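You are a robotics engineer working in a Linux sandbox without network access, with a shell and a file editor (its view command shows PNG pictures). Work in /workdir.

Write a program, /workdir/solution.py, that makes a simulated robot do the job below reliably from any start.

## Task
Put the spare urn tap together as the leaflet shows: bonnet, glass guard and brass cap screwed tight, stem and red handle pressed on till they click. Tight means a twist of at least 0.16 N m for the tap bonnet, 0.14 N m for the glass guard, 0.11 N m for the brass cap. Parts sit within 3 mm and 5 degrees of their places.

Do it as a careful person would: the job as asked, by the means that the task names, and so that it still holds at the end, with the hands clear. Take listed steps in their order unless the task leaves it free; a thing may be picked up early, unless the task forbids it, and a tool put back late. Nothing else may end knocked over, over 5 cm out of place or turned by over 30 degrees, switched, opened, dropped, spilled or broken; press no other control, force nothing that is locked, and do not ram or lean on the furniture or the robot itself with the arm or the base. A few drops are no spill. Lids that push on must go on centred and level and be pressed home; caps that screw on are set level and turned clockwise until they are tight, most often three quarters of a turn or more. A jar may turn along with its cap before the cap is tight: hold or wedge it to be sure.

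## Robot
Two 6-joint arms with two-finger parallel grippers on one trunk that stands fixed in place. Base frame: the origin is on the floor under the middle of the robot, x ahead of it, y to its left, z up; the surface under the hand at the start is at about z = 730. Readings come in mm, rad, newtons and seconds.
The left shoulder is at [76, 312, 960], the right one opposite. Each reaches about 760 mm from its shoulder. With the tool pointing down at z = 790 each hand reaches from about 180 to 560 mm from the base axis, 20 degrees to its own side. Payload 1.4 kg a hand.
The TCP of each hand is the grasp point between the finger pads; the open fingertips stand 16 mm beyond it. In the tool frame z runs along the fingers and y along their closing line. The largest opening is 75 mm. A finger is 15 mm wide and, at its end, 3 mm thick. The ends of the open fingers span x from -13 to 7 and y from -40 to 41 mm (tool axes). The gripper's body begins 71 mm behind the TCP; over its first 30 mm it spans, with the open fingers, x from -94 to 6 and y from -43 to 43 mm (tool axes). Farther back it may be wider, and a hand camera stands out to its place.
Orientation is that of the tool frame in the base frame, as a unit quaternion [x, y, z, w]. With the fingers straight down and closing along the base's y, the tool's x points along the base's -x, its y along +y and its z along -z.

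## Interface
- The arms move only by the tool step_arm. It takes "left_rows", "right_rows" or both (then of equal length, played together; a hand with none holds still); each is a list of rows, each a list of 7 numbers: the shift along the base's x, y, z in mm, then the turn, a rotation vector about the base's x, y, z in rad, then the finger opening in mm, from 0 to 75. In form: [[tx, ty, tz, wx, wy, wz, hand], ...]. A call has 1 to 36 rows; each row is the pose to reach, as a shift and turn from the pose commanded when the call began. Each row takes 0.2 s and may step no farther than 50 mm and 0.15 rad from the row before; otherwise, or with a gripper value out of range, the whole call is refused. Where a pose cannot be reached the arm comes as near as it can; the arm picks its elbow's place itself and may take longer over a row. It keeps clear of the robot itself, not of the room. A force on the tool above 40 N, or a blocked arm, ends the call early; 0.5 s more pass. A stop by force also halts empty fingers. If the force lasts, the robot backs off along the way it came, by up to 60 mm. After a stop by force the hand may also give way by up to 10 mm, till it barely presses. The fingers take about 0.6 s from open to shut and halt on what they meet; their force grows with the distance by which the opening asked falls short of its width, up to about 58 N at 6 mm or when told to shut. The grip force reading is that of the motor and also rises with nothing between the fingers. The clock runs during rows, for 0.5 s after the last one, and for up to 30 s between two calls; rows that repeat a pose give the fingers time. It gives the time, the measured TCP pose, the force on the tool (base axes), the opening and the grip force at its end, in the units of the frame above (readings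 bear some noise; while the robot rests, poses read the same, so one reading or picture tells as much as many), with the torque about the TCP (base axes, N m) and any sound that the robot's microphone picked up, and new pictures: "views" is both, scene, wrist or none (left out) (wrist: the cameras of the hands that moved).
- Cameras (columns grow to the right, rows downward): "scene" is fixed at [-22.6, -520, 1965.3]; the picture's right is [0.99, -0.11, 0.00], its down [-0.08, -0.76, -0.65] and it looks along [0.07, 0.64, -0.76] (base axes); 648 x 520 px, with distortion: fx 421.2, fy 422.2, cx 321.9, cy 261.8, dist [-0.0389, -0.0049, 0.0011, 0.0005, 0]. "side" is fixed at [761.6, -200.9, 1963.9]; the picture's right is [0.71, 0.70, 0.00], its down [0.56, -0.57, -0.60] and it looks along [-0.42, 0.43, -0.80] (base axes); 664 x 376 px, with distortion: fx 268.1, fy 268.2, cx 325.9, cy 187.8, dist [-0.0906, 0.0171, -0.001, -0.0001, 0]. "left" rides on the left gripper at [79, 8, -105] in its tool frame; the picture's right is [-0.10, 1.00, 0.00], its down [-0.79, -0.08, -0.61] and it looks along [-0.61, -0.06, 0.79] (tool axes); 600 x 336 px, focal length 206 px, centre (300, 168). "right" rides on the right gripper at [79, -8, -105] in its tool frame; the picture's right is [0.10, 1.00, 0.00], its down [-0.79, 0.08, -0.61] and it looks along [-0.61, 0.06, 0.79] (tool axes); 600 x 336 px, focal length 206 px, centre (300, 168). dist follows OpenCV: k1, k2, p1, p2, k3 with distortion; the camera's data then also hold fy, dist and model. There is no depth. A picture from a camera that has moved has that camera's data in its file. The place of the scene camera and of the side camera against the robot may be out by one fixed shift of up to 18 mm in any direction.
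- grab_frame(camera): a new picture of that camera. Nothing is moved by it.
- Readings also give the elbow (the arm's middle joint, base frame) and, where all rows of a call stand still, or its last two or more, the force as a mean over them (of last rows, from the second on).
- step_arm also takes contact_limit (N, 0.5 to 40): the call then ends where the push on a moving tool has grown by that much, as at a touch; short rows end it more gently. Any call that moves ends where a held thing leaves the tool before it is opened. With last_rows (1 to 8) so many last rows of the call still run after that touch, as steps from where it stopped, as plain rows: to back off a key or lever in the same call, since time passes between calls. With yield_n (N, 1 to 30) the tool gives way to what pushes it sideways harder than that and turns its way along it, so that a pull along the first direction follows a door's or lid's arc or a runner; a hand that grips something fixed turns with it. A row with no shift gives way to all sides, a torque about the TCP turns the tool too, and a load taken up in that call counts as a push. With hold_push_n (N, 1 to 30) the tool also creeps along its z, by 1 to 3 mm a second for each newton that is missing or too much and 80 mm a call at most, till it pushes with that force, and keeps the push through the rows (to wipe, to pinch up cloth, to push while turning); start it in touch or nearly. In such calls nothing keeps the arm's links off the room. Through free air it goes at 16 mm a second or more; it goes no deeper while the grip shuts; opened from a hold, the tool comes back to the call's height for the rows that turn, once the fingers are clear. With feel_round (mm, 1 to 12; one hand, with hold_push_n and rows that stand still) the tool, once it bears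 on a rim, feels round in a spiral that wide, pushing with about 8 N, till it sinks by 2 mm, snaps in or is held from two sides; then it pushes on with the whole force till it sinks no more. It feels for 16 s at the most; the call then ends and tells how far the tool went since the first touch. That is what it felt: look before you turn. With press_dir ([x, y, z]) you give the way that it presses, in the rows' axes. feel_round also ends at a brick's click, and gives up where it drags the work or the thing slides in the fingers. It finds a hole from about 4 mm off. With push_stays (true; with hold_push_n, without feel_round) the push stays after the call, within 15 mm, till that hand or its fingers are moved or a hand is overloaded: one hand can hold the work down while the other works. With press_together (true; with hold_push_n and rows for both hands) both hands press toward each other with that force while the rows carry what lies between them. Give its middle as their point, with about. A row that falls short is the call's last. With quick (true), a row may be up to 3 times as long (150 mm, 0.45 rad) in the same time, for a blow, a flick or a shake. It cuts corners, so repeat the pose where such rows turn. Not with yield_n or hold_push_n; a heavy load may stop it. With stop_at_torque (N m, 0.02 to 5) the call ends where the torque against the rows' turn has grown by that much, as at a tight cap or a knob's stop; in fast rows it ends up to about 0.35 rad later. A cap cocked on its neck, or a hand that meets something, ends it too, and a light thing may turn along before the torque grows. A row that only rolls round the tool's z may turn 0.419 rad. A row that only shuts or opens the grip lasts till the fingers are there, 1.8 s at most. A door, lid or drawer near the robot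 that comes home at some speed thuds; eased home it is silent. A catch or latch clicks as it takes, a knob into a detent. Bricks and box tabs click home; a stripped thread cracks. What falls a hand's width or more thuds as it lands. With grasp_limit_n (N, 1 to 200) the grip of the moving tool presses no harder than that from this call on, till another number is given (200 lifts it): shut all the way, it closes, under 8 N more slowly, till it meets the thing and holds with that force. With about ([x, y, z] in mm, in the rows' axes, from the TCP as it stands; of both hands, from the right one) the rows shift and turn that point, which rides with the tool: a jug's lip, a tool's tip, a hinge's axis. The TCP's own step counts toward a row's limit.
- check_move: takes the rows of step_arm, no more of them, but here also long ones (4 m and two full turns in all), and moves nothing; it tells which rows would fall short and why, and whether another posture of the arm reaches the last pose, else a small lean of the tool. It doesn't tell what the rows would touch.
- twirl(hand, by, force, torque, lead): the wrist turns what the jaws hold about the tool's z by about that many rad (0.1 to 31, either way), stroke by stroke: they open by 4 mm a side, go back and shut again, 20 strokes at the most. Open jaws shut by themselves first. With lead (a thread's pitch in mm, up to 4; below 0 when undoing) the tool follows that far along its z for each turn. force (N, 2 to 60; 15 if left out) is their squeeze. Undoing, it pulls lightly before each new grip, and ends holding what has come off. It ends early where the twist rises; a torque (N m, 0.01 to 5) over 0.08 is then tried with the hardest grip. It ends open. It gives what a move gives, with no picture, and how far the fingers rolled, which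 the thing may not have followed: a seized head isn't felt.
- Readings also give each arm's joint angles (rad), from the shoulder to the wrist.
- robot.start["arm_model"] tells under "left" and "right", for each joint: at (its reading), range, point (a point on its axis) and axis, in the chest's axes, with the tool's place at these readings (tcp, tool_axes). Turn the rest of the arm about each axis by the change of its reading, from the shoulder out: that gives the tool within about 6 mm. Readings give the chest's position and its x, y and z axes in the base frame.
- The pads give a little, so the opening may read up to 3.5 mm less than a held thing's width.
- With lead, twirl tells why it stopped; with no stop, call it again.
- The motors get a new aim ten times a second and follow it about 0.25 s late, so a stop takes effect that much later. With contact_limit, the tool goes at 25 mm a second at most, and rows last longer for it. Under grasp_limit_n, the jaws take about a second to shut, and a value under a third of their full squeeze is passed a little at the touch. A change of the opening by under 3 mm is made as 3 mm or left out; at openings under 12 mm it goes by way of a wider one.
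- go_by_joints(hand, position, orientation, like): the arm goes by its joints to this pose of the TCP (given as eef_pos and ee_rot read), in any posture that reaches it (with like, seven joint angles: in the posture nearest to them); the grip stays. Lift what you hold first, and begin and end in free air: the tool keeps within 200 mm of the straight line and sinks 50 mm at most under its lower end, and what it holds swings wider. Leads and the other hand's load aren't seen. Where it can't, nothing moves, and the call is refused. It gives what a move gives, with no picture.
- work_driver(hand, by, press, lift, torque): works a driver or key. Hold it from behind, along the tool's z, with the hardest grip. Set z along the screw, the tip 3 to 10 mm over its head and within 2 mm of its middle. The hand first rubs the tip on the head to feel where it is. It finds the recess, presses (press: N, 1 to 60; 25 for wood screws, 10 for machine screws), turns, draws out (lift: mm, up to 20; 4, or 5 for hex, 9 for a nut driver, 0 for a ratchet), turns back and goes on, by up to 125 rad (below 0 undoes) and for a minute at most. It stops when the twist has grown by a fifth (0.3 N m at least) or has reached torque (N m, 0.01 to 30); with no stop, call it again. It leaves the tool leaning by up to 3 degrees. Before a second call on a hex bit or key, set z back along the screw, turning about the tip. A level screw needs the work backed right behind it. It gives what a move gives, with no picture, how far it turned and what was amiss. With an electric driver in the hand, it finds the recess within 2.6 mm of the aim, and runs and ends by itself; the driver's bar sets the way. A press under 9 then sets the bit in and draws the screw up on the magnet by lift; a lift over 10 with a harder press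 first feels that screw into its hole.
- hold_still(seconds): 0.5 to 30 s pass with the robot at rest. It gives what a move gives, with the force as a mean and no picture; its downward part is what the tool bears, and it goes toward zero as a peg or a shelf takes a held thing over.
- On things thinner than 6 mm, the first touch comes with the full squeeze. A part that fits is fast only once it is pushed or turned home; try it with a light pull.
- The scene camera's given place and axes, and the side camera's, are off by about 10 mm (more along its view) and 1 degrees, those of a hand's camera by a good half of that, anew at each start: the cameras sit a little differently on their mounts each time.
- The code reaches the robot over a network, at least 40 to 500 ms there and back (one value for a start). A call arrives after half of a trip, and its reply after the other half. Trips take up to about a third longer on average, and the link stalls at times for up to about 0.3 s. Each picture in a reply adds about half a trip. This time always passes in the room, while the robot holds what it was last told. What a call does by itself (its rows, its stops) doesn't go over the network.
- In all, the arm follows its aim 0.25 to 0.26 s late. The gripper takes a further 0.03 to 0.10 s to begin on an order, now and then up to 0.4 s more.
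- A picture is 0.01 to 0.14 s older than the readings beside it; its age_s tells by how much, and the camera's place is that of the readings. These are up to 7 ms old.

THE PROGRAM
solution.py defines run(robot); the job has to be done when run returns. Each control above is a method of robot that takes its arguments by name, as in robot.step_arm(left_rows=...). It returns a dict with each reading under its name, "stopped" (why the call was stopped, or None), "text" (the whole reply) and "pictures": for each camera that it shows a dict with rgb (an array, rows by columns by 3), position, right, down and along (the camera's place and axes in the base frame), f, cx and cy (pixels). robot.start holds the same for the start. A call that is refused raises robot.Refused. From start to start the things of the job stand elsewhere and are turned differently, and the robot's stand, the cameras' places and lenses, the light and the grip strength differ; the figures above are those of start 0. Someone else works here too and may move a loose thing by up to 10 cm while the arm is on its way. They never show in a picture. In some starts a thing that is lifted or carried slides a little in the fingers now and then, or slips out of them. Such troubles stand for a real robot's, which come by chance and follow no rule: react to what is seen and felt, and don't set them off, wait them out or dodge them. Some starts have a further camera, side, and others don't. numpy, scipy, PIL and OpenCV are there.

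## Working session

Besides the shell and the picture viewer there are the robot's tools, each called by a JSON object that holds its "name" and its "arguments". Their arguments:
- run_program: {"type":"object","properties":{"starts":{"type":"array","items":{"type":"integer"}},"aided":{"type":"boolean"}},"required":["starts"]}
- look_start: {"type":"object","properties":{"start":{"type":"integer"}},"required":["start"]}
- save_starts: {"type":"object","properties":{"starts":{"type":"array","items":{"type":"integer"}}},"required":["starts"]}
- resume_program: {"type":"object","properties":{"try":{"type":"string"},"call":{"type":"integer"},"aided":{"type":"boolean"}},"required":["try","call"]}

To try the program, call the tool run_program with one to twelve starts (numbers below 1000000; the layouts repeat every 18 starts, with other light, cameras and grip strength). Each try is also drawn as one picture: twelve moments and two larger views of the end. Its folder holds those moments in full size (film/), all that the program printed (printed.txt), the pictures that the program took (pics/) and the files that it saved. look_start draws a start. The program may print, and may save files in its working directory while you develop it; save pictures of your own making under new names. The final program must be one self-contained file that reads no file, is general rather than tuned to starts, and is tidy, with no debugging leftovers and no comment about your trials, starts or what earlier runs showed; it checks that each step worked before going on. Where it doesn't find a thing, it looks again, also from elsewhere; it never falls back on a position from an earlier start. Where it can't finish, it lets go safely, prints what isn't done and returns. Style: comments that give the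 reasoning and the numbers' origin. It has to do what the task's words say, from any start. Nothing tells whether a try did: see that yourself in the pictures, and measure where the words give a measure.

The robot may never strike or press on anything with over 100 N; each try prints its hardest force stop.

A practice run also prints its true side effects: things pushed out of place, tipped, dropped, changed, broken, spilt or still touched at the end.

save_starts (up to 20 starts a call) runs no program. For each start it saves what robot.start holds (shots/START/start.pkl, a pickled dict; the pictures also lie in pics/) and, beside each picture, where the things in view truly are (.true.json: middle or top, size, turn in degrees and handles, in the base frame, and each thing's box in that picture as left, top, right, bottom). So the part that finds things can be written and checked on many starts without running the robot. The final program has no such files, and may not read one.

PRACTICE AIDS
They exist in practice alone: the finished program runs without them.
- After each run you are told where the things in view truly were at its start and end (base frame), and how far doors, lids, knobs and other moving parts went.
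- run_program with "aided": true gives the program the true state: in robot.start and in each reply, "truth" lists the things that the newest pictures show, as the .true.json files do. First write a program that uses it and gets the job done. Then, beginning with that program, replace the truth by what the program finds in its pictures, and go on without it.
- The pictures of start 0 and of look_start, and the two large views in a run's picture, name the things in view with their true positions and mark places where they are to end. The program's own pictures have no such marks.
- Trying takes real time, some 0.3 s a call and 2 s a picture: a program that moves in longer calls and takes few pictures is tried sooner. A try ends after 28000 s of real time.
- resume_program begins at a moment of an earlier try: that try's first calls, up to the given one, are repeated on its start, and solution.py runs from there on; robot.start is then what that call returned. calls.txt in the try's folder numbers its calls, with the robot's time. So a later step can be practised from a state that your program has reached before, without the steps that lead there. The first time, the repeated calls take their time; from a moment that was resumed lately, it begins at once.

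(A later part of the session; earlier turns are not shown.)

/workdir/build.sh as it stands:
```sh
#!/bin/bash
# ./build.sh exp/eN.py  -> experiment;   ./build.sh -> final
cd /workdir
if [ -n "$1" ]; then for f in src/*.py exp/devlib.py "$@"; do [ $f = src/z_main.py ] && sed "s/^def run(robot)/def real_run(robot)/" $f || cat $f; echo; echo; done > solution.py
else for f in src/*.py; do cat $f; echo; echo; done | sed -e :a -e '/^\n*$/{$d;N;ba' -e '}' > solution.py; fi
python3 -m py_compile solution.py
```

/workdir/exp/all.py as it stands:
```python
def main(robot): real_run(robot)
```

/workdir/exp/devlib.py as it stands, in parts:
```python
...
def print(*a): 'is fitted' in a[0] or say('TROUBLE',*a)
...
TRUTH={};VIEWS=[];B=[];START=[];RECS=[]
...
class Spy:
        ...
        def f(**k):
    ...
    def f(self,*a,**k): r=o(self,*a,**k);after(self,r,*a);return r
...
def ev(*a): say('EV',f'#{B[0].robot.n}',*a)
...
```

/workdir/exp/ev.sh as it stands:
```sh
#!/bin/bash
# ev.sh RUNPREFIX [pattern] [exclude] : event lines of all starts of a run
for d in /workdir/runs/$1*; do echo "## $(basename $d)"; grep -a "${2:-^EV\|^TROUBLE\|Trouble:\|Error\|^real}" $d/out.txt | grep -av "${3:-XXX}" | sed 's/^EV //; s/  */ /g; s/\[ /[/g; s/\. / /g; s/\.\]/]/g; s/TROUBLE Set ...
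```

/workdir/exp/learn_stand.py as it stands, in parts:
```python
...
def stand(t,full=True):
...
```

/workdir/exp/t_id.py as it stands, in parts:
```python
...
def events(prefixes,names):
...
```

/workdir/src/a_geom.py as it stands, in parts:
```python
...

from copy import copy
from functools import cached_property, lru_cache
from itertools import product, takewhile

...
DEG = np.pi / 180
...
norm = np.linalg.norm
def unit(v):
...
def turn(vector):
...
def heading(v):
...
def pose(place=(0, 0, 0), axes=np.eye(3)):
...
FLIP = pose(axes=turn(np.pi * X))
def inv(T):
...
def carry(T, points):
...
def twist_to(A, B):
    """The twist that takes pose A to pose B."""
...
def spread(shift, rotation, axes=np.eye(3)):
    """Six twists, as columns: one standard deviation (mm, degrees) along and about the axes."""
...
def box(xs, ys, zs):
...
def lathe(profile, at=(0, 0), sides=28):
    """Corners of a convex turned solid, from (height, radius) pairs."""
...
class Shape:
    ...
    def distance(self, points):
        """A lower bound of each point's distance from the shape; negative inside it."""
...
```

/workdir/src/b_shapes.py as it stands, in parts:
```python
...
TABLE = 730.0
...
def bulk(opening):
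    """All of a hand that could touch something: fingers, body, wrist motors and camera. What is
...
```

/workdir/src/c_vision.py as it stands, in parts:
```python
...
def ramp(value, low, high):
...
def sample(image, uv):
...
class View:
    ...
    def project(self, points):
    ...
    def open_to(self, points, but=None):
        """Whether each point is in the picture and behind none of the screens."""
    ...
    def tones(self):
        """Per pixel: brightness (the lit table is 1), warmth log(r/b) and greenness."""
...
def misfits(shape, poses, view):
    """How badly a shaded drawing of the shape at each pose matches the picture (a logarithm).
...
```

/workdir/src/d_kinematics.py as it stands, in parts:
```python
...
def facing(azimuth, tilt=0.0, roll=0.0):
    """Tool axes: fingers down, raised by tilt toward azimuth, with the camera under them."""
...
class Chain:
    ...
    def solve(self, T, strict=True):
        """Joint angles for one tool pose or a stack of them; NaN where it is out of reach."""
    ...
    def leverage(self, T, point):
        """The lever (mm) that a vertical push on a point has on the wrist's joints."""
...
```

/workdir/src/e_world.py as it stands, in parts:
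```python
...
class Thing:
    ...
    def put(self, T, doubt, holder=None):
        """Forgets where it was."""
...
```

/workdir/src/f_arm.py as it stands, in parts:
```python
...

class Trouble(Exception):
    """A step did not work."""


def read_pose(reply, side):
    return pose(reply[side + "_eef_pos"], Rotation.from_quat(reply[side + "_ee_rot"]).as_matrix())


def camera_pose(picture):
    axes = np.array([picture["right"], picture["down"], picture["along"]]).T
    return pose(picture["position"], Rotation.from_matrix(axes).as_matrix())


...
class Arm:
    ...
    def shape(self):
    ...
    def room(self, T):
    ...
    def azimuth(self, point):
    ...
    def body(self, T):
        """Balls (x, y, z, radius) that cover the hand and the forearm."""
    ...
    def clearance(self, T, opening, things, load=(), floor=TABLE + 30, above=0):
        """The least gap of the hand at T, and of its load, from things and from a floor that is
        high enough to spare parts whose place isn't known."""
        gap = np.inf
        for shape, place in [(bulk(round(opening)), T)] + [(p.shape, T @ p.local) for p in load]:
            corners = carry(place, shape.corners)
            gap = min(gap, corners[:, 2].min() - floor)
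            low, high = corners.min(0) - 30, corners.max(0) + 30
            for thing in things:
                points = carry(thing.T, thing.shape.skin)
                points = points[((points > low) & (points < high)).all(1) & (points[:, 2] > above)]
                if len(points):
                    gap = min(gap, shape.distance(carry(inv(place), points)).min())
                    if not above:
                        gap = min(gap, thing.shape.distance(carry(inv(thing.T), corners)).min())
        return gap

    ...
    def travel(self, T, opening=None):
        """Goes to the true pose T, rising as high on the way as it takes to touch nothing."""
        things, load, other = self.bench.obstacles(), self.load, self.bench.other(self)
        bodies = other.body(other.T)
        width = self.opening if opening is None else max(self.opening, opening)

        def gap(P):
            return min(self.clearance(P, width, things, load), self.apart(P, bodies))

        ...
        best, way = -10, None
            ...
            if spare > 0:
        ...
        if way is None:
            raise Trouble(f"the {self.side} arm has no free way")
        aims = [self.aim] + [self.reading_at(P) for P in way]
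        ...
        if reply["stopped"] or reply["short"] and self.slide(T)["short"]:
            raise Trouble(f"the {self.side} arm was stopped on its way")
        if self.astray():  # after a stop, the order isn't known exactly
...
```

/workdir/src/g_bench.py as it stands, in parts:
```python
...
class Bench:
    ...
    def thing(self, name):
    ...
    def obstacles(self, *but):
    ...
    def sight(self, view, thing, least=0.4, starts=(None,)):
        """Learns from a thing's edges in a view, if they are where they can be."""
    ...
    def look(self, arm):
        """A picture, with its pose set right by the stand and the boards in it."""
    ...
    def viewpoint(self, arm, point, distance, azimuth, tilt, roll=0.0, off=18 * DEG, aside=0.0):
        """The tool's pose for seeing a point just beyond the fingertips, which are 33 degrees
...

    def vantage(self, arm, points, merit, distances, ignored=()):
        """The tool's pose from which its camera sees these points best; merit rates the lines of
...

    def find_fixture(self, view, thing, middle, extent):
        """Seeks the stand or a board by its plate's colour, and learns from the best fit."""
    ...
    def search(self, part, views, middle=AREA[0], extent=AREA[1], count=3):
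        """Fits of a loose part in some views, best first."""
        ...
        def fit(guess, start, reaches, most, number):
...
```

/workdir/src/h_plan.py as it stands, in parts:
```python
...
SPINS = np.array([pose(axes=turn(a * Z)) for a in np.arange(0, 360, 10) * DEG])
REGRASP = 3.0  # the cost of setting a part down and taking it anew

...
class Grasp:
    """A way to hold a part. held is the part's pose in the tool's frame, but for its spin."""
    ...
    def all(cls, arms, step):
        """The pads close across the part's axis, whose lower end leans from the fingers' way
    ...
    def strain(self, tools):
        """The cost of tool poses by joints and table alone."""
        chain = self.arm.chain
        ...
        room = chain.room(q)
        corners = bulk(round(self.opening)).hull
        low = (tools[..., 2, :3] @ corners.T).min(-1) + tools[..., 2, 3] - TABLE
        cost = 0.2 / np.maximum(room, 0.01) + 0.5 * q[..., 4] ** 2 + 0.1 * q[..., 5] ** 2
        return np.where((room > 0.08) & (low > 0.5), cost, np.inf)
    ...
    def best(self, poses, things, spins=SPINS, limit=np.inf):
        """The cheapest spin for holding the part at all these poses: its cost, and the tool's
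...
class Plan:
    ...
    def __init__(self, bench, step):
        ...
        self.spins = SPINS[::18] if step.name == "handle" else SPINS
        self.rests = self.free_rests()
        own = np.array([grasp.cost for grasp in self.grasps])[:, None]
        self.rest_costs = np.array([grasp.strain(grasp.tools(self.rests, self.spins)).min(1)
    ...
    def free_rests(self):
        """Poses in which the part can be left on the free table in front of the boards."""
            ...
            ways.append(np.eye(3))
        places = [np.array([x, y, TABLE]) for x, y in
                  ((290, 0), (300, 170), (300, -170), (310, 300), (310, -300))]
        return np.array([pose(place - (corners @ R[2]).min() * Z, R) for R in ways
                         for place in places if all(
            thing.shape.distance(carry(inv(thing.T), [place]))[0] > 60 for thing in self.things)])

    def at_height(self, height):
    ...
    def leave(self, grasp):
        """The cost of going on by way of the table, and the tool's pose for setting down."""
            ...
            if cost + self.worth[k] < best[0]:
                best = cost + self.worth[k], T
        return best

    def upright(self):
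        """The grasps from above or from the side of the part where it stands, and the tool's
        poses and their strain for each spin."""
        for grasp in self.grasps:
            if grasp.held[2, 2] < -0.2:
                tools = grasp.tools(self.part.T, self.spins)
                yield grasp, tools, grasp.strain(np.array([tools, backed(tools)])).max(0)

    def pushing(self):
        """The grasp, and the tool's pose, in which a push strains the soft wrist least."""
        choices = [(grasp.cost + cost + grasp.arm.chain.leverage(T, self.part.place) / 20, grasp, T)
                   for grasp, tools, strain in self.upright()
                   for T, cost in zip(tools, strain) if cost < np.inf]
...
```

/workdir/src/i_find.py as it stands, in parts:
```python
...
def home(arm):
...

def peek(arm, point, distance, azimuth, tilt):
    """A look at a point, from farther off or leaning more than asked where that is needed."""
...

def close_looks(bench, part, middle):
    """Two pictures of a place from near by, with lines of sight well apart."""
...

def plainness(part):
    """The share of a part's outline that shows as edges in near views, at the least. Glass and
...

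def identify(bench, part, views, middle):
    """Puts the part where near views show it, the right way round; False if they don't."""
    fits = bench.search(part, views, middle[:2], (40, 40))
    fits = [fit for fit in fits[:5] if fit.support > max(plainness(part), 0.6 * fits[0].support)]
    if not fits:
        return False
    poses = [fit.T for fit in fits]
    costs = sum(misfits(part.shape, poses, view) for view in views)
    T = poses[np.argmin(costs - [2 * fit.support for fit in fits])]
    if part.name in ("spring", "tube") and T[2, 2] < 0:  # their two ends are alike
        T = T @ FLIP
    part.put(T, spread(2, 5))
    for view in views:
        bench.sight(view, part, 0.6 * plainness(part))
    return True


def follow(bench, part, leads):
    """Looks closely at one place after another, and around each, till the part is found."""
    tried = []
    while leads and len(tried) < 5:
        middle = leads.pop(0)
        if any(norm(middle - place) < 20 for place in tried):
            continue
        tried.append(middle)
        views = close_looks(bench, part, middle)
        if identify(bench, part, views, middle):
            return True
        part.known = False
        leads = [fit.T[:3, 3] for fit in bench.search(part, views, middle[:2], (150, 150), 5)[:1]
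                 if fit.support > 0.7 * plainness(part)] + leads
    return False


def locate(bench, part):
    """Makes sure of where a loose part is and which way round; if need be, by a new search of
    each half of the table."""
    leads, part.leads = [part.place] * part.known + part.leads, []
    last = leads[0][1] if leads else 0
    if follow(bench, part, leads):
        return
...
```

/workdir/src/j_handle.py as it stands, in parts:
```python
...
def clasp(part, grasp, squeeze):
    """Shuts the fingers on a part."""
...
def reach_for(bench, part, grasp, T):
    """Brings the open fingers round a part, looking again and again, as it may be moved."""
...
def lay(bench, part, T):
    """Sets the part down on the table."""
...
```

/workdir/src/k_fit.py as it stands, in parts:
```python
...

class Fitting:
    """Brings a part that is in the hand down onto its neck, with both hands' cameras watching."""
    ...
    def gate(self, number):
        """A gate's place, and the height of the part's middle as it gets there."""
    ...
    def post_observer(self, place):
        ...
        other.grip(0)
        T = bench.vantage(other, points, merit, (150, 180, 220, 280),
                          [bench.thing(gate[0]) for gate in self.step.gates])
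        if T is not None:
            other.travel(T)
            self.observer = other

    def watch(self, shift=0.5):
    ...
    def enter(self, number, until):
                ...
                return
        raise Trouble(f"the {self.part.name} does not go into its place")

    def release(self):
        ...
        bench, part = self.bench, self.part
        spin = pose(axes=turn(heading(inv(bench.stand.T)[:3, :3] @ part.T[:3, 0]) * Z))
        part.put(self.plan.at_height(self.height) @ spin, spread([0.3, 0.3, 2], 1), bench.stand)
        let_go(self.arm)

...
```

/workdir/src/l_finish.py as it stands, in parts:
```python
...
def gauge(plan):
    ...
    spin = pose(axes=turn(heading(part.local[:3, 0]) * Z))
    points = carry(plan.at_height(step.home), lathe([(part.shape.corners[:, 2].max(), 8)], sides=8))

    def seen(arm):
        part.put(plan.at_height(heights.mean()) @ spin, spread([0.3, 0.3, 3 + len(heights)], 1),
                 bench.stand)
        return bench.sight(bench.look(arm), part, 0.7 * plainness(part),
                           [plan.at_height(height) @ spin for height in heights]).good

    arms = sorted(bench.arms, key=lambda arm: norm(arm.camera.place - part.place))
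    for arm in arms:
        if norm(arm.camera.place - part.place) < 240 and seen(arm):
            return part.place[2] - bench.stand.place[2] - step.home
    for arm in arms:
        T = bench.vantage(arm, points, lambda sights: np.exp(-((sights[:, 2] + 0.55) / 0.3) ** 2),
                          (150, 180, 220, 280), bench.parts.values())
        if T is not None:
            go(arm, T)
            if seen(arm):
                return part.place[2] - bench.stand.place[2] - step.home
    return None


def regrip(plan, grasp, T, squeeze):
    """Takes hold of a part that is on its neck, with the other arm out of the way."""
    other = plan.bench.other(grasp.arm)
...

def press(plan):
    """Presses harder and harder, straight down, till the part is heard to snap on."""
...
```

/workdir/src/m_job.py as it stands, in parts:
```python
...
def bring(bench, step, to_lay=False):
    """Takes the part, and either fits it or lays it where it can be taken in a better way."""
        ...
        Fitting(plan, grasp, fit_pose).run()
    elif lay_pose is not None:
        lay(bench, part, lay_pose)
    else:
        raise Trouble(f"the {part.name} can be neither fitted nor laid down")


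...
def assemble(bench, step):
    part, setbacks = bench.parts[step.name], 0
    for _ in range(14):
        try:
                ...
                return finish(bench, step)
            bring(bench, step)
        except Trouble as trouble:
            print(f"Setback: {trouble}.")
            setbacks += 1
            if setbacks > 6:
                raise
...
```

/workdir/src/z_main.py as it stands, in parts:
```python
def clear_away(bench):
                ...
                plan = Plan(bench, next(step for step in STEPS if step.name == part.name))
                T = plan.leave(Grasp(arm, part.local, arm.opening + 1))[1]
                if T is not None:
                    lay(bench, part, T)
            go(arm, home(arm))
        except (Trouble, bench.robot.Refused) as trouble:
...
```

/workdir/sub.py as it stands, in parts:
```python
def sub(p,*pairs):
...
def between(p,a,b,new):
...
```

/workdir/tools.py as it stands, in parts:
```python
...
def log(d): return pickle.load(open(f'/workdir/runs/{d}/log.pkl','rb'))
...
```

```bash
cd /workdir; python3 - <<'E'
from sub import *
# ---- arm
sub('src/f_arm.py','''class Trouble(Exception):
    """A step did not work."""
''','''class Trouble(Exception):
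    """A step did not work."""


class Blocked(Trouble):
    """An arm could not get somewhere."""


def off_beam(corners):
    """The gap to the beam that bears the shoulders; its front edge is at x = 165, z = 890."""
    return np.maximum(corners[..., 0] - 165, corners[..., 2] - 890).min(-1)
''','gap = min(gap, corners[:, 2].min() - floor)','gap = min(gap, corners[:, 2].min() - floor, off_beam(corners))',
'raise Trouble(f"the {self.side} arm has no free way")','raise Blocked(f"the {self.side} arm has no free way")',
'raise Trouble(f"the {self.side} arm was stopped on its way")','raise Blocked(f"the {self.side} arm was stopped on its way")')
# ---- bench
between('src/g_bench.py','    def vantage(','    def find_fixture(','''    def vantages(self, arm, points, merit, ignored):
        """The tool's poses from which its camera sees these points, best first; merit rates the
        lines of sight."""
        middle, other, things = points.mean(0), self.other(arm), self.obstacles()
        bodies = other.body(other.T)
        tools = np.array([
            self.viewpoint(arm, middle, distance, arm.azimuth(middle) + azimuth * DEG, tilt * DEG,
                           aside=aside * DEG) for distance, azimuth, tilt, aside in
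            product((150, 180, 220, 280), range(-75, 76, 15), range(-15, 70, 12), (-35, 0, 35))])
        sights = middle - (tools @ arm.camera.local)[:, :3, 3]
        scores = merit(sights / norm(sights, axis=1)[:, None]) / norm(sights, axis=1)
        scores *= ramp(arm.chain.room(arm.chain.solve(tools)), 0.1, 0.3)
        probe, checked = copy(self.last_view), set()
        while scores.max() > 0:
            k = scores.argmax()
            T = tools[k]
            if k in checked:
                scores[k] = 0
                yield T
            elif arm.apart(T, bodies) < 30 or arm.clearance(T, arm.opening, things) < 20:
                scores[k] = 0
            else:
                probe.T = T @ arm.camera.local
                probe.screens = [(arm.shape, T), (bulk(round(other.opening)), other.T)] + [
                    (thing.shape, thing.T) for thing in things if thing not in ignored]
                scores[k] *= probe.open_to(points).mean() ** 2
                checked.add(k)

''')
sub('src/a_geom.py','import product, takewhile','import islice, product, takewhile')
# ---- find
between('src/i_find.py','def go(','def peek(','''def park(arm):
    if norm(twist_to(arm.T, home(arm))[:3]) > 40:
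        arm.travel(home(arm))


def make_room(arm):
    """Sends the other arm home, unless it holds a part."""
    other = arm.bench.other(arm)
    if not other.load:
        try:
            park(other)
        except Blocked:
            park(arm)
            park(other)


def go(arm, T, opening=None):
    make_room(arm)
    arm.travel(T, opening)


def go_to_see(arm, points, merit, ignored):
    """Takes the hand's camera to where it sees these points well; False if it can't."""
    make_room(arm)
    for T in islice(arm.bench.vantages(arm, points, merit, ignored), 0, 20, 4):
        with suppress(Blocked):
            arm.travel(T)
            return True
    return False


''')
sub('src/a_geom.py','from copy import copy','from contextlib import suppress\nfrom copy import copy')
between('src/i_find.py','def close_looks(','def plainness(','''def close_look(bench, part, middle, earlier, axis=None):
    """A picture of a place from near by: on a line of sight well apart from earlier ones, or
    else along an axis. A list of it, which is empty if no hand can get there."""
    reach = min(part.shape.radius, 25)
    points = middle + box((-reach, reach), (-reach, reach), (5,))

    def merit(sights):
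        steep = np.exp(-((sights[:, 2] + 0.75) / 0.3) ** 2)  # some 50 degrees down
        apart = np.prod([ramp(1 - sights @ unit(middle - view.T[:3, 3]), -0.02, 0.35)
                         for view in earlier], axis=0)
        return steep * apart if axis is None else (sights @ axis) ** 4 * apart ** 0.3

    for arm in sorted(bench.arms, key=lambda arm: norm(arm.chain.base - middle)):
        if go_to_see(arm, points, merit, [part]):
            return [bench.look(arm)]
    return []


''')
between('src/i_find.py','def identify(','def locate(','''def identify(bench, part, views, middle):
    """Puts the part where near views show it. Returns by how much that pose beats the best one
    with the ends the other way round, or None if the views don't show the part."""
    fits = bench.search(part, views, middle[:2], (40, 40))
    if not fits or fits[0].support < plainness(part):
        return None
    fits = [fit for fit in fits[:6] if fit.support > 0.6 * fits[0].support]
    poses = np.array([fit.T for fit in fits])
    costs = sum(misfits(part.shape, poses, view) for view in views) - [2 * f.support for f in fits]
    if part.name == "seat":
        costs += [sum(hole_misfit(part.shape, T, view) for view in views) for T in poses]
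    T = poses[np.argmin(costs)]
    lead = costs[poses[:, :3, 2] @ T[:3, 2] < 0].min(initial=np.inf) - costs.min()
    if part.name in ("spring", "tube"):  # their two ends are alike
        T, lead = T @ FLIP if T[2, 2] < 0 else T, np.inf
    part.put(T, spread(2, 5))
    for view in views:
        bench.sight(view, part, 0.6 * plainness(part))
    return lead


def follow(bench, part, leads):
    """Looks closely at one place after another, and around each, till the part is found."""
    tried = []
    while leads and len(tried) < 5:
        middle, views = leads.pop(0), []
        if any(norm(middle - place) < 20 for place in tried):
            continue
        tried.append(middle)
        for _ in range(2):
            views += close_look(bench, part, middle, views)
        lead = identify(bench, part, views, middle)
        for _ in range(2):
            if lead is not None and lead < 0.6:  # too close to call: look at one of its ends
                views += close_look(bench, part, part.place, views, part.T[:3, 2])
                lead = identify(bench, part, views, middle)
        if lead is not None:
            return True
        part.known = False
        leads = [fit.T[:3, 3] for fit in bench.search(part, views, middle[:2], (150, 150), 5)[:1]
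                 if fit.support > 0.7 * plainness(part)] + leads
    return False


''')
open('src/c_vision.py','a').write('''

def hole_misfit(shape, T, view):
    """Evidence against a pose of the white seat from the end that faces the camera. Its hole is
    darker than the rim by a quarter or more; its closed end is no darker in the middle."""
    (z, radius), toward = shape.mouths[0], T[:3, 2] @ unit(view.T[:3, 3] - T[:3, 3])
    centres = box(range(-2, 3), range(-2, 3), np.sign(toward) * z + np.array([-1.5, 0, 1.5]))
    middle, rim = (sample(view.tones[0], view.project(carry(T, centres[:, None] + lathe(
        [(0, r)], sides=8)))) + 0.01 for r in (0.4 * radius, radius + 2.3))
    darker = np.log(np.sort(rim)[:, 1] / middle.mean(1)).max()
    shown = view.open_to(carry(T, centres[::6]), shape).all()
    return 5 * np.clip(0.12 - darker, -0.2, 0.2) * np.sign(toward) * shown * ramp(abs(toward), 0.2, 0.5)
''')
# ---- plan
sub('src/h_plan.py','''        corners = bulk(round(self.opening)).hull
        low = (tools[..., 2, :3] @ corners.T).min(-1) + tools[..., 2, 3] - TABLE
''','''        corners = bulk(round(self.opening)).hull @ tools[..., :3, :3].swapaxes(-1, -2)
        corners += tools[..., None, :3, 3]
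        low = np.minimum(corners[..., 2].min(-1) - TABLE, off_beam(corners) - 10)
''','"""The cost of tool poses by joints and table alone."""','"""The cost of tool poses by the joints, the table and the robot\'s own body alone."""',
'''        places = [np.array([x, y, TABLE]) for x, y in
                  ((290, 0), (300, 170), (300, -170), (310, 300), (310, -300))]
        return np.array([pose(place - (corners @ R[2]).min() * Z, R) for R in ways
                         for place in places if all(
            thing.shape.distance(carry(inv(thing.T), [place]))[0] > 60 for thing in self.things)])
''','''        return np.array([pose(place - (corners @ R[2]).min() * Z, R) for R in ways
                         for place in self.places])
''','''        self.rests = self.free_rests()
''','''        self.places = [place for place in FREE_PLACES if all(
            thing.shape.distance(carry(inv(thing.T), [place]))[0] > 60 for thing in self.things)]
        self.rests = self.free_rests()
''','REGRASP = 3.0','''FREE_PLACES = np.array([(300, y, TABLE) for y in (0, 170, -170, 300, -300)])  # before the boards
REGRASP = 3.0''',
'''                best = cost + self.worth[k], T
        return best
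''','''                best = cost + self.worth[k], T
        return best if best[1] is not None else (30.0, self.tip_out(grasp))

    def tip_out(self, grasp):
        """The tool's pose that brings the part lowest, if it can't be laid flat in this grasp."""
        arm, choices = grasp.arm, []
        corners = np.vstack([bulk(round(grasp.opening)).hull, carry(grasp.held, self.part.shape.hull)])
        for place, tilt in product(self.places, np.arange(-30, 50, 7.5) * DEG):
            R = facing(arm.azimuth(place), tilt)
            T = pose(place + (1 - (corners @ R[2]).min()) * Z, R)
            choices.append(((T @ grasp.held)[2, 3] + grasp.strain(T), T))
        return min(choices, key=lambda choice: choice[0])[1]
''','''        choices = [(grasp.cost + cost + grasp.arm.chain.leverage(T, self.part.place) / 20, grasp, T)
                   for grasp''','''        # The pads square the handle up best by its flat faces, hence the cost of the width.
        choices = [(grasp.cost + cost + grasp.width / 5
                    + grasp.arm.chain.leverage(T, self.part.place) / 20, grasp, T)
                   for grasp''')
# ---- fit
sub('src/k_fit.py','''        T = bench.vantage(other, points, merit, (150, 180, 220, 280),
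                          [bench.thing(gate[0]) for gate in self.step.gates])
        if T is not None:
            other.travel(T)
            self.observer = other
''','''        if go_to_see(other, points, merit, [bench.thing(gate[0]) for gate in self.step.gates]):
            self.observer = other
''','''        spin = pose(axes=turn(heading(inv(bench.stand.T)[:3, :3] @ part.T[:3, 0]) * Z))
        part.put(self.plan.at_height(self.height) @ spin, spread([0.3, 0.3, 2], 1), bench.stand)
''','''        part.put(self.plan.at_height(self.height), spread([0.3, 0.3, 2], 1), bench.stand)
''','raise Trouble(f"the {self.part.name} does not go into its place")','raise Stuck(f"the {self.part.name} does not go into its place")',
'''class Fitting:''','''class Stuck(Trouble):
    """A part does not go on in the way that it is held."""


class Fitting:''')
between('src/l_finish.py','    spin = pose(','def press(','''    points = carry(plan.at_height(step.home), lathe([(part.shape.corners[:, 2].max(), 8)], sides=8))

    def seen(arm):
        part.put(plan.at_height(heights.mean()), spread([0.3, 0.3, 3 + len(heights)], 1), bench.stand)
        return bench.sight(bench.look(arm), part, 0.7 * plainness(part),
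                           [plan.at_height(height) for height in heights]).good

    def merit(sights):
        return np.exp(-((sights[:, 2] + 0.55) / 0.3) ** 2)  # some 35 degrees down

    arms = sorted(bench.arms, key=lambda arm: norm(arm.camera.place - part.place))
    if any(norm(arm.camera.place - part.place) < 240 and seen(arm) for arm in arms) or any(
            go_to_see(arm, points, merit, bench.parts.values()) and seen(arm) for arm in arms):
        return part.place[2] - bench.stand.place[2] - step.home
    return None


def regrip(plan, grasp, T, squeeze):
    """Takes hold of a part that is on its neck."""
    reach_for(plan.bench, plan.part, grasp, T)
    clasp(plan.part, grasp, squeeze)


''')
sub('src/m_job.py','''    elif lay_pose is not None:
        lay(bench, part, lay_pose)
    else:
        raise Trouble(f"the {part.name} can be neither fitted nor laid down")
''','''    else:
        lay(bench, part, lay_pose)
''','''    part, setbacks = bench.parts[step.name], 0
    for _ in range(14):''','''    part, setbacks, stuck = bench.parts[step.name], 0, False
    for _ in range(16):''','''            bring(bench, step)
        except Trouble as trouble:
            print(f"Setback: {trouble}.")
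            setbacks += 1
''','''            bring(bench, step, to_lay=stuck and part.holder is not None)
            stuck = False
        except Trouble as trouble:
            print(f"Setback: {trouble}.")
            setbacks, stuck = setbacks + 1, stuck or isinstance(trouble, Stuck)
''')
sub('src/z_main.py','''                T = plan.leave(Grasp(arm, part.local, arm.opening + 1))[1]
                if T is not None:
                    lay(bench, part, T)
''','''                lay(bench, part, plan.leave(Grasp(arm, part.local, arm.opening + 1))[1])
''')
E
export OMP_NUM_THREADS=1; cat dev.py | head -12; python3 - <<'E'
exec(open('/workdir/exp/t_id.py').read().split("if __name__")[0])
for d,name,n,b,vs in events(['016','020','021'],['seat']):
    p=b.parts[name]
    if not p.known: continue
    z=p.T[:3,2];l=identify(b,p,vs,p.place);print(d,n,l and round(l,2),round(p.T[:3,2]@z,2))
E
```

```text
# loads the src modules into one namespace for offline work
import glob,sys,os
sys.path.insert(0,'/workdir')
from tools import *
for _f in sorted(glob.glob('/workdir/src/[a-y]_*.py')): exec(compile(open(_f).read(),_f,'exec'))
def draw(view,items,c=None,r=None,size=400,gam=0.7):
    im=np.clip(255*(np.maximum(view.image,0)/1.35)**gam,0,255).astype('uint8')
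    if c is None:
        s=size/600;M=np.array([[-s,0,599*s],[0,-s,335*s]]);o=cv2.warpAffine(im[...,::-1].copy(),M,(size,int(336*s)),flags=cv2.INTER_CUBIC)
    else:
        d=(c-view.T[:3,3])@view.T[:3,2];o,M=crop(im,view.project(c),r*view.f/d,size)
    for shape,T in items:
016_start0 53 6.91 1.0
016_start10 52 6.92 1.0
020_start0 53 6.73 1.0
020_start1 81 6.97 1.0
020_start2 52 3.89 1.0
020_start2 128 2.38 1.0
020_start4 114 1.11 1.0
021_start0 52 6.81 1.0
021_start1 52 6.41 1.0
021_start2 52 4.9 1.0
021_start2 90 1.6 -0.99
021_start4 52 1.01 1.0
```

```bash
cd /workdir; sed -i 's/lead < 0.6:/lead < 1:/' src/i_find.py; cat > exp/sum.sh <<'E'
#!/bin/bash
# sum.sh RUN : only the notable events
/workdir/exp/ev.sh $1 "^EV\|^TROUBLE\|Trouble:\|Error\|^real\|TRUTH moved" "descend True\|observer\|located\|pushing\|turning\|pressed\|screwed\|EV #[0-9]* take\|entered\|laid\|gauge -\?[0-2]\.\|gauge [4-6]\..*z1\(04\|36\|82\) \|gate107\|gate139\|gate186\|TRUTH moved [a-z ]* \[\([0-9]*\)\.0, [-0-9.]*, [89][0-9.]*\] \[[0-9.]*, [-0-9.]*, [89]" | awk '/^=====/{h=h" "substr($2,1,3);next}{if(h!=""){print "="h;h=""};print}' | cut -c1-110
E
chmod +x exp/sum.sh; ./build.sh exp/all.py
```

```text
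(no output)
```

{"name": "run_program", "arguments": {"starts": [2,6,7,13,14,15], "aided": true}}

```text
start 2: the program ran to its end; ended at 901 s after 461 calls; force stops 0; side effects: none; picture: runs/022_start2/film.png
truly, at the start (base frame, mm): tap service stand middle [511.0, -40.0, 776.0], turned -180.0 degrees; silicone seat middle [648.0, 185.0, 740.0], turned -92.0 degrees; tap spring middle [439.0, 235.0, 746.0], turned -30.0 degrees; rubber bush middle [586.0, -255.0, 745.0], turned 91.0 degrees; sight glass tube middle [473.0, -290.0, 783.0], turned -90.0 degrees; tap stem middle [623.0, 232.0, 741.0], turned -56.0 degrees; tap bonnet middle [545.0, 146.0, 758.0], turned 8.0 degrees; red tap handle middle [411.0, 126.0, 743.0], turned -122.0 degrees; glass guard middle [512.0, -340.0, 748.0], turned -77.0 degrees; brass cap middle [620.0, -181.0, 744.0], turned 165.0 degrees; first tap parts board middle [518.0, 200.0, 740.0], turned -90.0 degrees; second tap parts board middle [518.0, -250.0, 744.0], turned -90.0 degrees
truly, at the end (base frame, mm): tap service stand middle [511.0, -40.0, 776.0], turned -180.0 degrees; silicone seat middle [717.0, 128.0, 741.0], turned 166.0 degrees; tap spring middle [439.0, 235.0, 746.0], turned -30.0 degrees; rubber bush middle [586.0, -255.0, 745.0], turned 91.0 degrees; sight glass tube middle [473.0, -290.0, 783.0], turned -90.0 degrees; tap stem middle [623.0, 232.0, 741.0], turned -56.0 degrees; tap bonnet middle [545.0, 146.0, 758.0], turned 8.0 degrees; red tap handle middle [411.0, 126.0, 743.0], turned -122.0 degrees; glass guard middle [512.0, -340.0, 748.0], turned -77.0 degrees; brass cap middle [620.0, -181.0, 744.0], turned 165.0 degrees; second tap parts board middle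 [518.0, -250.0, 744.0], turned -90.0 degrees; first tap parts board middle [518.0, 200.0, 740.0], turned -90.0 degrees

start 6: the program ran to its end; ended at 1814 s after 1080 calls; force stops 0; side effects: none; picture: runs/022_start6/film.png
truly, at the start (base frame, mm): tap service stand middle [532.0, -25.0, 776.0], turned -97.0 degrees; silicone seat middle [532.0, 202.0, 752.0], turned -59.0 degrees; tap spring middle [537.0, 254.0, 746.0], turned -88.0 degrees; rubber bush middle [553.0, -258.0, 745.0], turned -14.0 degrees; sight glass tube middle [523.0, -290.0, 783.0], turned -90.0 degrees; tap stem middle [604.0, 274.0, 745.0], turned 21.0 degrees; tap bonnet middle [632.0, 209.0, 758.0], turned 90.0 degrees; red tap handle middle [576.0, 168.0, 745.0], turned -29.0 degrees; glass guard middle [554.0, -205.0, 752.0], turned -54.0 degrees; brass cap middle [476.0, -313.0, 746.0], turned -73.0 degrees
truly, at the end (base frame, mm): tap service stand middle [532.0, -25.0, 776.0], turned -97.0 degrees; silicone seat middle [495.0, -21.0, 810.0], turned -98.0 degrees; rubber bush middle [549.0, -27.0, 821.0], turned 97.0 degrees; sight glass tube middle [549.0, -27.0, 862.0], turned -56.0 degrees; tap stem middle [495.0, -21.0, 835.0], turned -162.0 degrees; tap bonnet middle [495.0, -21.0, 828.0], turned 67.0 degrees; red tap handle middle [495.0, -21.0, 877.0], turned 84.0 degrees; glass guard middle [548.0, -27.0, 860.0], turned -125.0 degrees; brass cap middle [548.0, -27.0, 906.0], turned -54.0 degrees; second tap parts board middle [569.0, -249.0, 744.0], turned -90.0 degrees; first tap parts board middle [570.0, 208.0, 740.0], turned -89.0 degrees

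start 7: the program ran to its end; ended at 353 s after 160 calls; force stops 0; side effects: none; picture: runs/022_start7/film.png
truly, at the start (base frame, mm): tap service stand middle [553.0, 37.0, 776.0], turned 54.0 degrees; silicone seat middle [561.0, 148.0, 741.0], turned 177.0 degrees; tap spring middle [509.0, 292.0, 746.0], turned -76.0 degrees; rubber bush middle [463.0, -194.0, 745.0], turned 134.0 degrees; sight glass tube middle [473.0, -240.0, 783.0], turned -90.0 degrees; tap stem middle [555.0, 293.0, 745.0], turned 150.0 degrees; tap bonnet middle [403.0, 190.0, 754.0], turned -145.0 degrees; red tap handle middle [487.0, 336.0, 743.0], turned -169.0 degrees; glass guard middle [535.0, -145.0, 750.0], turned -153.0 degrees; brass cap middle [593.0, -184.0, 746.0], turned -77.0 degrees; first tap parts board middle [518.0, 250.0, 740.0], turned -90.0 degrees; second tap parts board middle [518.0, -200.0, 744.0], turned -90.0 degrees
truly, at the end (base frame, mm): tap service stand middle [553.0, 37.0, 776.0], turned 54.0 degrees; silicone seat middle [295.0, -1.0, 741.0], turned 30.0 degrees; tap spring middle [509.0, 292.0, 746.0], turned -76.0 degrees; rubber bush middle [463.0, -194.0, 745.0], turned 134.0 degrees; sight glass tube middle [473.0, -240.0, 783.0], turned -90.0 degrees; tap stem middle [555.0, 293.0, 745.0], turned 150.0 degrees; tap bonnet middle [403.0, 190.0, 754.0], turned -145.0 degrees; red tap handle middle [487.0, 336.0, 743.0], turned -169.0 degrees; glass guard middle [535.0, -145.0, 750.0], turned -153.0 degrees; brass cap middle [593.0, -184.0, 746.0], turned -77.0 degrees; first tap parts board middle [518.0, 250.0, 740.0], turned -90.0 degrees; second tap parts board middle [518.0, -200.0, 744.0], turned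 -90.0 degrees

start 13: the program ran to its end; ended at 1522 s after 1149 calls; force stops 0; side effects: none; picture: runs/022_start13/film.png
truly, at the start (base frame, mm): tap service stand middle [479.0, 35.0, 776.0], turned -157.0 degrees; silicone seat middle [512.0, 179.0, 752.0], turned 92.0 degrees; tap spring middle [476.0, 340.0, 738.0], turned 171.0 degrees; rubber bush middle [518.0, -292.0, 740.0], turned -180.0 degrees; sight glass tube middle [473.0, -240.0, 783.0], turned -90.0 degrees; tap stem middle [486.0, 281.0, 745.0], turned -98.0 degrees; tap bonnet middle [629.0, 242.0, 755.0], turned -139.0 degrees; red tap handle middle [550.0, 246.0, 745.0], turned -49.0 degrees; glass guard middle [599.0, -396.0, 744.0], turned -78.0 degrees; brass cap middle [579.0, -160.0, 746.0], turned 83.0 degrees; second tap parts board middle [518.0, -200.0, 744.0], turned -90.0 degrees; first tap parts board middle [518.0, 250.0, 740.0], turned -90.0 degrees
truly, at the end (base frame, mm): tap service stand middle [479.0, 35.0, 776.0], turned -157.0 degrees; silicone seat middle [465.0, 70.0, 810.0], turned 106.0 degrees; rubber bush middle [486.0, 20.0, 821.0], turned 25.0 degrees; sight glass tube middle [486.0, 20.0, 862.0], turned -67.0 degrees; tap stem middle [465.0, 70.0, 835.0], turned -135.0 degrees; tap bonnet middle [464.0, 70.0, 828.0], turned -164.0 degrees; red tap handle middle [465.0, 70.0, 877.0], turned 23.0 degrees; glass guard middle [485.0, 21.0, 860.0], turned -61.0 degrees; brass cap middle [485.0, 21.0, 906.0], turned 105.0 degrees; first tap parts board middle [519.0, 250.0, 740.0], turned -90.0 degrees; second tap parts board middle [518.0, -201.0, 744.0], turned -90.0 degrees

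start 14: the program ran to its end; ended at 1693 s after 1292 calls; force stops 0; side effects: none; picture: runs/022_start14/film.png
truly, at the start (base frame, mm): tap service stand middle [535.0, -2.0, 776.0], turned -146.0 degrees; silicone seat middle [464.0, 353.0, 740.0], turned -3.0 degrees; tap spring middle [488.0, 290.0, 746.0], turned -155.0 degrees; rubber bush middle [526.0, -210.0, 745.0], turned 88.0 degrees; sight glass tube middle [473.0, -240.0, 783.0], turned -90.0 degrees; tap stem middle [528.0, 312.0, 745.0], turned 64.0 degrees; tap bonnet middle [631.0, 309.0, 755.0], turned -102.0 degrees; red tap handle middle [525.0, 207.0, 745.0], turned -87.0 degrees; glass guard middle [520.0, -269.0, 750.0], turned -162.0 degrees; brass cap middle [410.0, -135.0, 744.0], turned 101.0 degrees; first tap parts board middle [518.0, 250.0, 740.0], turned -90.0 degrees
truly, at the end (base frame, mm): tap service stand middle [533.0, 2.0, 776.0], turned -152.0 degrees; tap bonnet middle [515.0, 36.0, 828.0], turned -145.0 degrees; red tap handle middle [515.0, 35.0, 877.0], turned 50.0 degrees; glass guard middle [541.0, -12.0, 860.0], turned -135.0 degrees; brass cap middle [541.0, -12.0, 906.0], turned 176.0 degrees; first tap parts board middle [518.0, 251.0, 740.0], turned -90.0 degrees; second tap parts board middle [519.0, -200.0, 744.0], turned -90.0 degrees

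start 15: the program ran to its end; ended at 1449 s after 1149 calls; force stops 0; side effects: none; picture: runs/022_start15/film.png
truly, at the start (base frame, mm): tap service stand middle [541.0, -78.0, 776.0], turned -125.0 degrees; silicone seat middle [398.0, 196.0, 741.0], turned 90.0 degrees; tap spring middle [481.0, 190.0, 746.0], turned -62.0 degrees; rubber bush middle [576.0, -278.0, 745.0], turned 107.0 degrees; sight glass tube middle [473.0, -340.0, 783.0], turned -90.0 degrees; tap stem middle [483.0, 267.0, 737.0], turned -128.0 degrees; tap bonnet middle [624.0, 234.0, 754.0], turned -31.0 degrees; red tap handle middle [527.0, 226.0, 744.0], turned 122.0 degrees; glass guard middle [515.0, -367.0, 752.0], turned 10.0 degrees; brass cap middle [514.0, -226.0, 746.0], turned -90.0 degrees; second tap parts board middle [518.0, -300.0, 744.0], turned -90.0 degrees; first tap parts board middle [518.0, 150.0, 740.0], turned -90.0 degrees
truly, at the end (base frame, mm): tap service stand middle [541.0, -78.0, 776.0], turned -125.0 degrees; sight glass tube middle [493.0, -122.0, 752.0], turned 99.0 degrees; tap bonnet middle [510.0, -56.0, 828.0], turned -77.0 degrees; red tap handle middle [510.0, -56.0, 877.0], turned -124.0 degrees; glass guard middle [554.0, -87.0, 860.0], turned -132.0 degrees; brass cap middle [554.0, -87.0, 906.0], turned -51.0 degrees; second tap parts board middle [518.0, -300.0, 744.0], turned -90.0 degrees; first tap parts board middle [518.0, 150.0, 740.0], turned -90.0 degrees
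```

```bash
cd /workdir; exp/sum.sh 022 | head -150
```

```text
## 022_start13
 TRUTH moved tap bonnet [629.0, 242.0, 755.0] [655.0, 195.0, 750.0] tilt 0
 TRUTH moved tap bonnet [655.0, 195.0, 750.0] [670.0, 169.0, 750.0] tilt 0
= sea ste
#224 descend False h119.1 gate122.1 until103.0 F8.0
= spr bon han
#610 descend False h147.0 gate160.5 until145.0 F6.3
= asi bus
 TRUTH moved glass guard [599.0, -396.0, 744.0] [601.0, -404.0, 744.0] tilt 92
 TRUTH moved glass guard [601.0, -404.0, 744.0] [602.0, -410.0, 744.0] tilt 92
= tub
#748 descend False h139.3 gate142.3 until132.0 F6.2
= gua cap
real 1626 cpu 185 MB 360
## 022_start14
= sea
 TRUTH moved silicone seat [461.0, 356.0, 743.0] [459.0, 364.0, 741.0] tilt 90
!! the fingers missed the seat.
#117 descend False h94.4 gate97.3 until87.2 F6.5
= ste spr bon han
#502 descend False h146.6 gate160.5 until145.0 F7.8
= asi
 TRUTH moved glass guard [300.0, -168.0, 744.0] [295.0, -171.0, 744.0] tilt 92
= bus tub gua cap
!! the cap does not go into its place.
#1167 gauge 5.9 true(0,-1,z186 yaw-80 tilt0)
real 2045 cpu 175 MB 319
## 022_start15
= sea ste spr bon han
!! the handle slipped out of the hand.
#504 descend False h146.4 gate160.3 until145.0 F6.4
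= asi
 TRUTH moved glass guard [302.0, -298.0, 744.0] [296.0, -294.0, 744.0] tilt 92
= bus
#613 descend False h95.9 gate98.2 until93.7 F6.6
#632 descend False h95.7 gate98.2 until93.7 F6.1
#656 descend False h96.3 gate98.2 until93.7 F6.5
#678 descend False h94.3 gate98.2 until93.7 F6.8
#696 descend False h95.8 gate98.2 until93.7 F6.2
#719 descend False h94.3 gate98.2 until93.7 F6.9
#739 descend False h95.7 gate98.2 until93.7 F8.2
= tub
#822 descend False h136.3 gate142.6 until132.0 F10.9
 TRUTH moved sight glass tube [559.0, -85.0, 872.0] [497.0, -111.0, 767.0] tilt 107
 TRUTH moved sight glass tube [497.0, -111.0, 767.0] [493.0, -122.0, 752.0] tilt 90
#833 gauge 3.3 true(64,-30,z22 yaw-136 tilt90)
!! the tube sits 3 mm too high.
#834 gauge 3.4 true(64,-30,z22 yaw-136 tilt90)
!! the tube sits 3 mm too high.
= gua cap
real 1617 cpu 162 MB 382
## 022_start2
= sea
 TRUTH moved silicone seat [648.0, 185.0, 740.0] [717.0, 128.0, 741.0] tilt 90
!! the seat is not where it was.
      6 !! the seat is not in sight.
TROUBLE Giving up: the seat is not in sight Not fitted: seat, stem, spring, bonnet, handle, bush, tube, guard,
real 629 cpu 102 MB 365
## 022_start6
= sea
#90 descend False h96.1 gate97.3 until90.6 F6.6
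= ste
#213 descend False h104.5 gate121.6 until103.0 F7.8
= spr bon han
#519 descend False h146.5 gate160.4 until145.0 F6.7
= asi bus tub gua cap
real 1862 cpu 173 MB 318
## 022_start7
= sea
      7 !! the seat is not where it was.
TROUBLE Giving up: the seat is not where it was Not fitted: seat, stem, spring, bonnet, handle, bush, tube, gu
real 332 cpu 85 MB 320
```

```bash
cd /workdir; awk '/===== bush/,/===== guard/' runs/022_start15/out.txt | grep -a "sight\|^EV" | sed 's/  */ /g; s/\[ /[/g' | cut -c1-120 | sed -n '1,22p;48,100p' | grep -v "tube sup.*z53"; python3 mont.py 8 0.52 0 $(ls runs/022_start15/v0[5-8]*bush*.jpg | sed -n '5,18p;40,57p')
```

```text
EV ===== bush
 sight r bush sup0.86 seen1.00 moved [-0.2 0.3 0.6 0.1 -0.3 -0.6] err [-0.9 -1.8 -0.3] tilt2:0 z15
 sight r bush sup0.78 seen0.78 moved [0.2 -0.3 -0.5 0. -0.2 0.9] err [-0.7 -2.1 -0.8] tilt3:0 z15
EV #576 located [575. -282. 745.] [-0.7 -2.1 -0.8] tilt3:0 z15
EV #576 take r a38 [2. 0. 18.] w20 cost3.2
 sight r bush sup0.71 seen0.72 moved [0.1 0.2 0.1 0.5 0.2 0. ] err [-0.7 -1.9 -0.8] tilt2:0 z15
 sight r bush sup0.80 seen0.72 moved [0.1 -0.9 -0. 0.1 0.6 -0.2] err [-0.6 -2.8 -0.8] tilt2:0 z15
 sight r bush sup0.84 seen0.72 moved [0.1 0.1 -0.2 0.5 0.4 -0.1] err [-0.4 -2.6 -1. ] tilt1:0 z15
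 sight r bush sup0.30 seen0.64 moved [0.2 0. 0.3 -0. 0.1 0. ] err [-0.6 -1.9 -0.9] tilt1:1 z45
 sight r bush sup0.37 seen0.65 moved [0.1 0. -0. -0.2 0.1 -0. ] err [1.6 0.8 -0.7] tilt0:0 z118
EV #595 observer 229 r a37 [1. -0. 18.] w16
 sight l bush sup0.56 seen0.57 moved [-0.8 -1.2 1. -1.2 0.9 0. ] err [0.6 0.1 -0. ] tilt2:1 z107
 sight r bush sup0.28 seen0.62 moved [-0.1 -0.2 -0.4 -0. 0. 0. ] err [0.6 -0.4 -0.6] tilt2:1 z107
 sight l bush sup0.53 seen0.59 moved [-0.6 -0.2 -0.5 -0.5 0.4 0. ] err [0.3 -1.3 -0.4] tilt0:1 z102
 sight r bush sup0.30 seen0.62 moved [0. 0.1 0.1 -0. 0. -0. ] err [-0.1 -0.5 -0.3] tilt1:1 z102
EV #613 descend False h95.9 gate98.2 until93.7 F6.6
 sight l bush sup0.73 seen0.50 moved [0. -0.1 0.3 0.5 -0.3 -0. ] err [-0.5 0.6 -0.4] tilt1:3 z98
 sight r bush sup0.47 seen0.33 moved [-0. 0.1 0. -0. -0. 0. ] err [-0.2 -0.1 -0.6] tilt1:3 z98
 sight l bush sup0.53 seen0.58 moved [0.1 0. 0.2 0.1 0. 0. ] err [-0.1 -0.4 -0.6] tilt0:2 z102
 sight r bush sup0.32 seen0.61 moved [0. 0. 0.1 -0. 0. -0. ] err [0.1 -0.7 -0.5] tilt0:2 z102
EV #632 descend False h95.7 gate98.2 until93.7 F6.1
 sight l bush sup0.60 seen0.53 moved [-0.1 -0.1 -0. 0.3 -0.2 0. ] err [-0.6 -0.2 -0.3] tilt0:3 z98
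 sight r bush sup0.41 seen0.29 moved [-0. 0. 0. 0. -0. 0.] err [-0.1 -0.8 0. ] tilt1:7 z98
 sight l bush sup0.53 seen0.54 moved [0.1 0. 0.1 0.2 -0.1 0. ] err [0.1 0.1 -0.8] tilt0:6 z103
 sight r bush sup0.32 seen0.60 moved [-0. 0. -0. 0. -0. -0.] err [0.2 -0. -0.8] tilt0:6 z103
EV #759 descend True h94.2 gate98.2 until93.7 F5.7
 sight l bush sup0.56 seen0.16 moved [0. 0. -0. 0.4 -0.3 -0. ] err [-0.2 -0.3 -0.9] tilt1:6 z96
 sight r bush sup0.60 seen0.22 moved [-0. -0. -0.1 0. -0. 0. ] err [-0.1 -0.5 -0.9] tilt1:6 z96
EV #763 entered h95.1 true(0,-1,z96 yaw-73 tilt6)
 sight r bush sup0.82 seen0.49 moved [0.1 -0.1 -4.9 0. 0.1 -0. ] err [0.4 -0.4 -0.9] tilt0:0 z91
EV #766 gauge -0.9 true(-0,-0,z91 yaw-73 tilt0)
EV ===== tube
EV #772 located [471. -343. 783.] [-1.5 -1.1 -1.1] tilt1:0 z53
EV #772 take r a30 [6. 0. 21.] w12 cost1.1
 sight r tube sup0.54 seen0.62 moved [0.1 -0.1 0.2 0. 0.1 -0. ] err [-0.8 -0.8 0.1] tilt0:1 z83
 sight r tube sup0.72 seen0.62 moved [-0. -0.1 -0.1 0.1 -0.2 -0. ] err [0.6 -0.8 -1. ] tilt0:1 z167
EV #795 observer 223 r a30 [7. -0. 21.] w13
 sight l bush sup0.77 seen0.50 moved [-0.1 0. -0.2 -0. 0. 0. ] err [0.3 -0.3 -0.2] tilt0:0 z91
 sight l tube sup0.61 seen0.57 moved [-0.9 -0.4 0.1 -0.6 1. 0. ] err [0.4 -2.1 -0.4] tilt2:2 z153
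 sight r bush sup0.73 seen0.28 moved [0.1 -0.1 0. 0. -0. 0. ] err [0.4 -0.4 -0.2] tilt0:0 z91
 sight r tube sup0.59 seen0.61 moved [0. -0. 0.1 0. 0. -0. ] err [0.3 -1.3 -0.4] tilt2:2 z153
 sight l bush sup0.74 seen0.33 moved [-0. 0. -0. -0. 0. 0.] err [0.3 -0.4 -0.2] tilt0:0 z91
 sight l tube sup0.65 seen0.58 moved [-0.1 -0. -0.9 0. -0.1 -0. ] err [0.7 -0.9 -0.5] tilt0:0 z146
 sight r bush sup0.77 seen0.28 moved [-0. 0. 0. -0. -0. -0.] err [0.3 -0.3 -0.2] tilt0:0 z91
 sight r tube sup0.63 seen0.62 moved [-0. 0.1 0. 0. 0. -0. ] err [0.5 -0.6 -0.6] tilt0:0 z146
EV #822 descend False h136.3 gate142.6 until132.0 F10.9
 sight l bush sup0.58 seen0.24 moved [0. 0. -0.1 0. -0. -0. ] err [0.3 -0.3 -0.4] tilt0:0 z91
 sight l tube sup0.54 seen0.48 moved [0.5 0.2 -0.6 -0.1 0.1 -0. ] err [0.2 -1.1 -2.6] tilt1:1 z142
 sight r bush sup0.59 seen0.31 moved [-0. -0.1 -0.1 0. -0. -0. ] err [0.3 -0.4 -0.4] tilt0:0 z91
 sight r tube sup0.67 seen0.52 moved [-0. 0.1 0.1 -0. -0. 0. ] err [0.3 -1.1 -1.5] tilt1:1 z142
EV #830 entered h140.5 true(-5,3,z142 yaw61 tilt1)
 TRUTH moved sight glass tube [559.0, -85.0, 872.0] [497.0, -111.0, 767.0] tilt 107
 TRUTH moved sight glass tube [497.0, -111.0, 767.0] [493.0, -122.0, 752.0] tilt 90
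 sight r tube sup0.13 seen0.84 moved [0. -0.1 -2.7 0. -0. 0. ] err [61.3 34.7 113.3] tilt0:90 z22
EV #833 gauge 3.3 true(64,-30,z22 yaw-136 tilt90)
 sight r tube sup0.11 seen0.84 moved [0. -0. 1.4 -0. 0. 0. ] err [61.3 34.7 113.4] tilt0:90 z22
EV #834 gauge 3.4 true(64,-30,z22 yaw-136 tilt90)
 sight r tube sup0.12 seen0.84 moved [0. -0. 0.3 -0. -0. -0. ] err [61.3 34.7 112.3] tilt0:90 z22
EV #835 gauge 2.3 true(64,-30,z22 yaw-136 tilt90)
EV ===== guard
```

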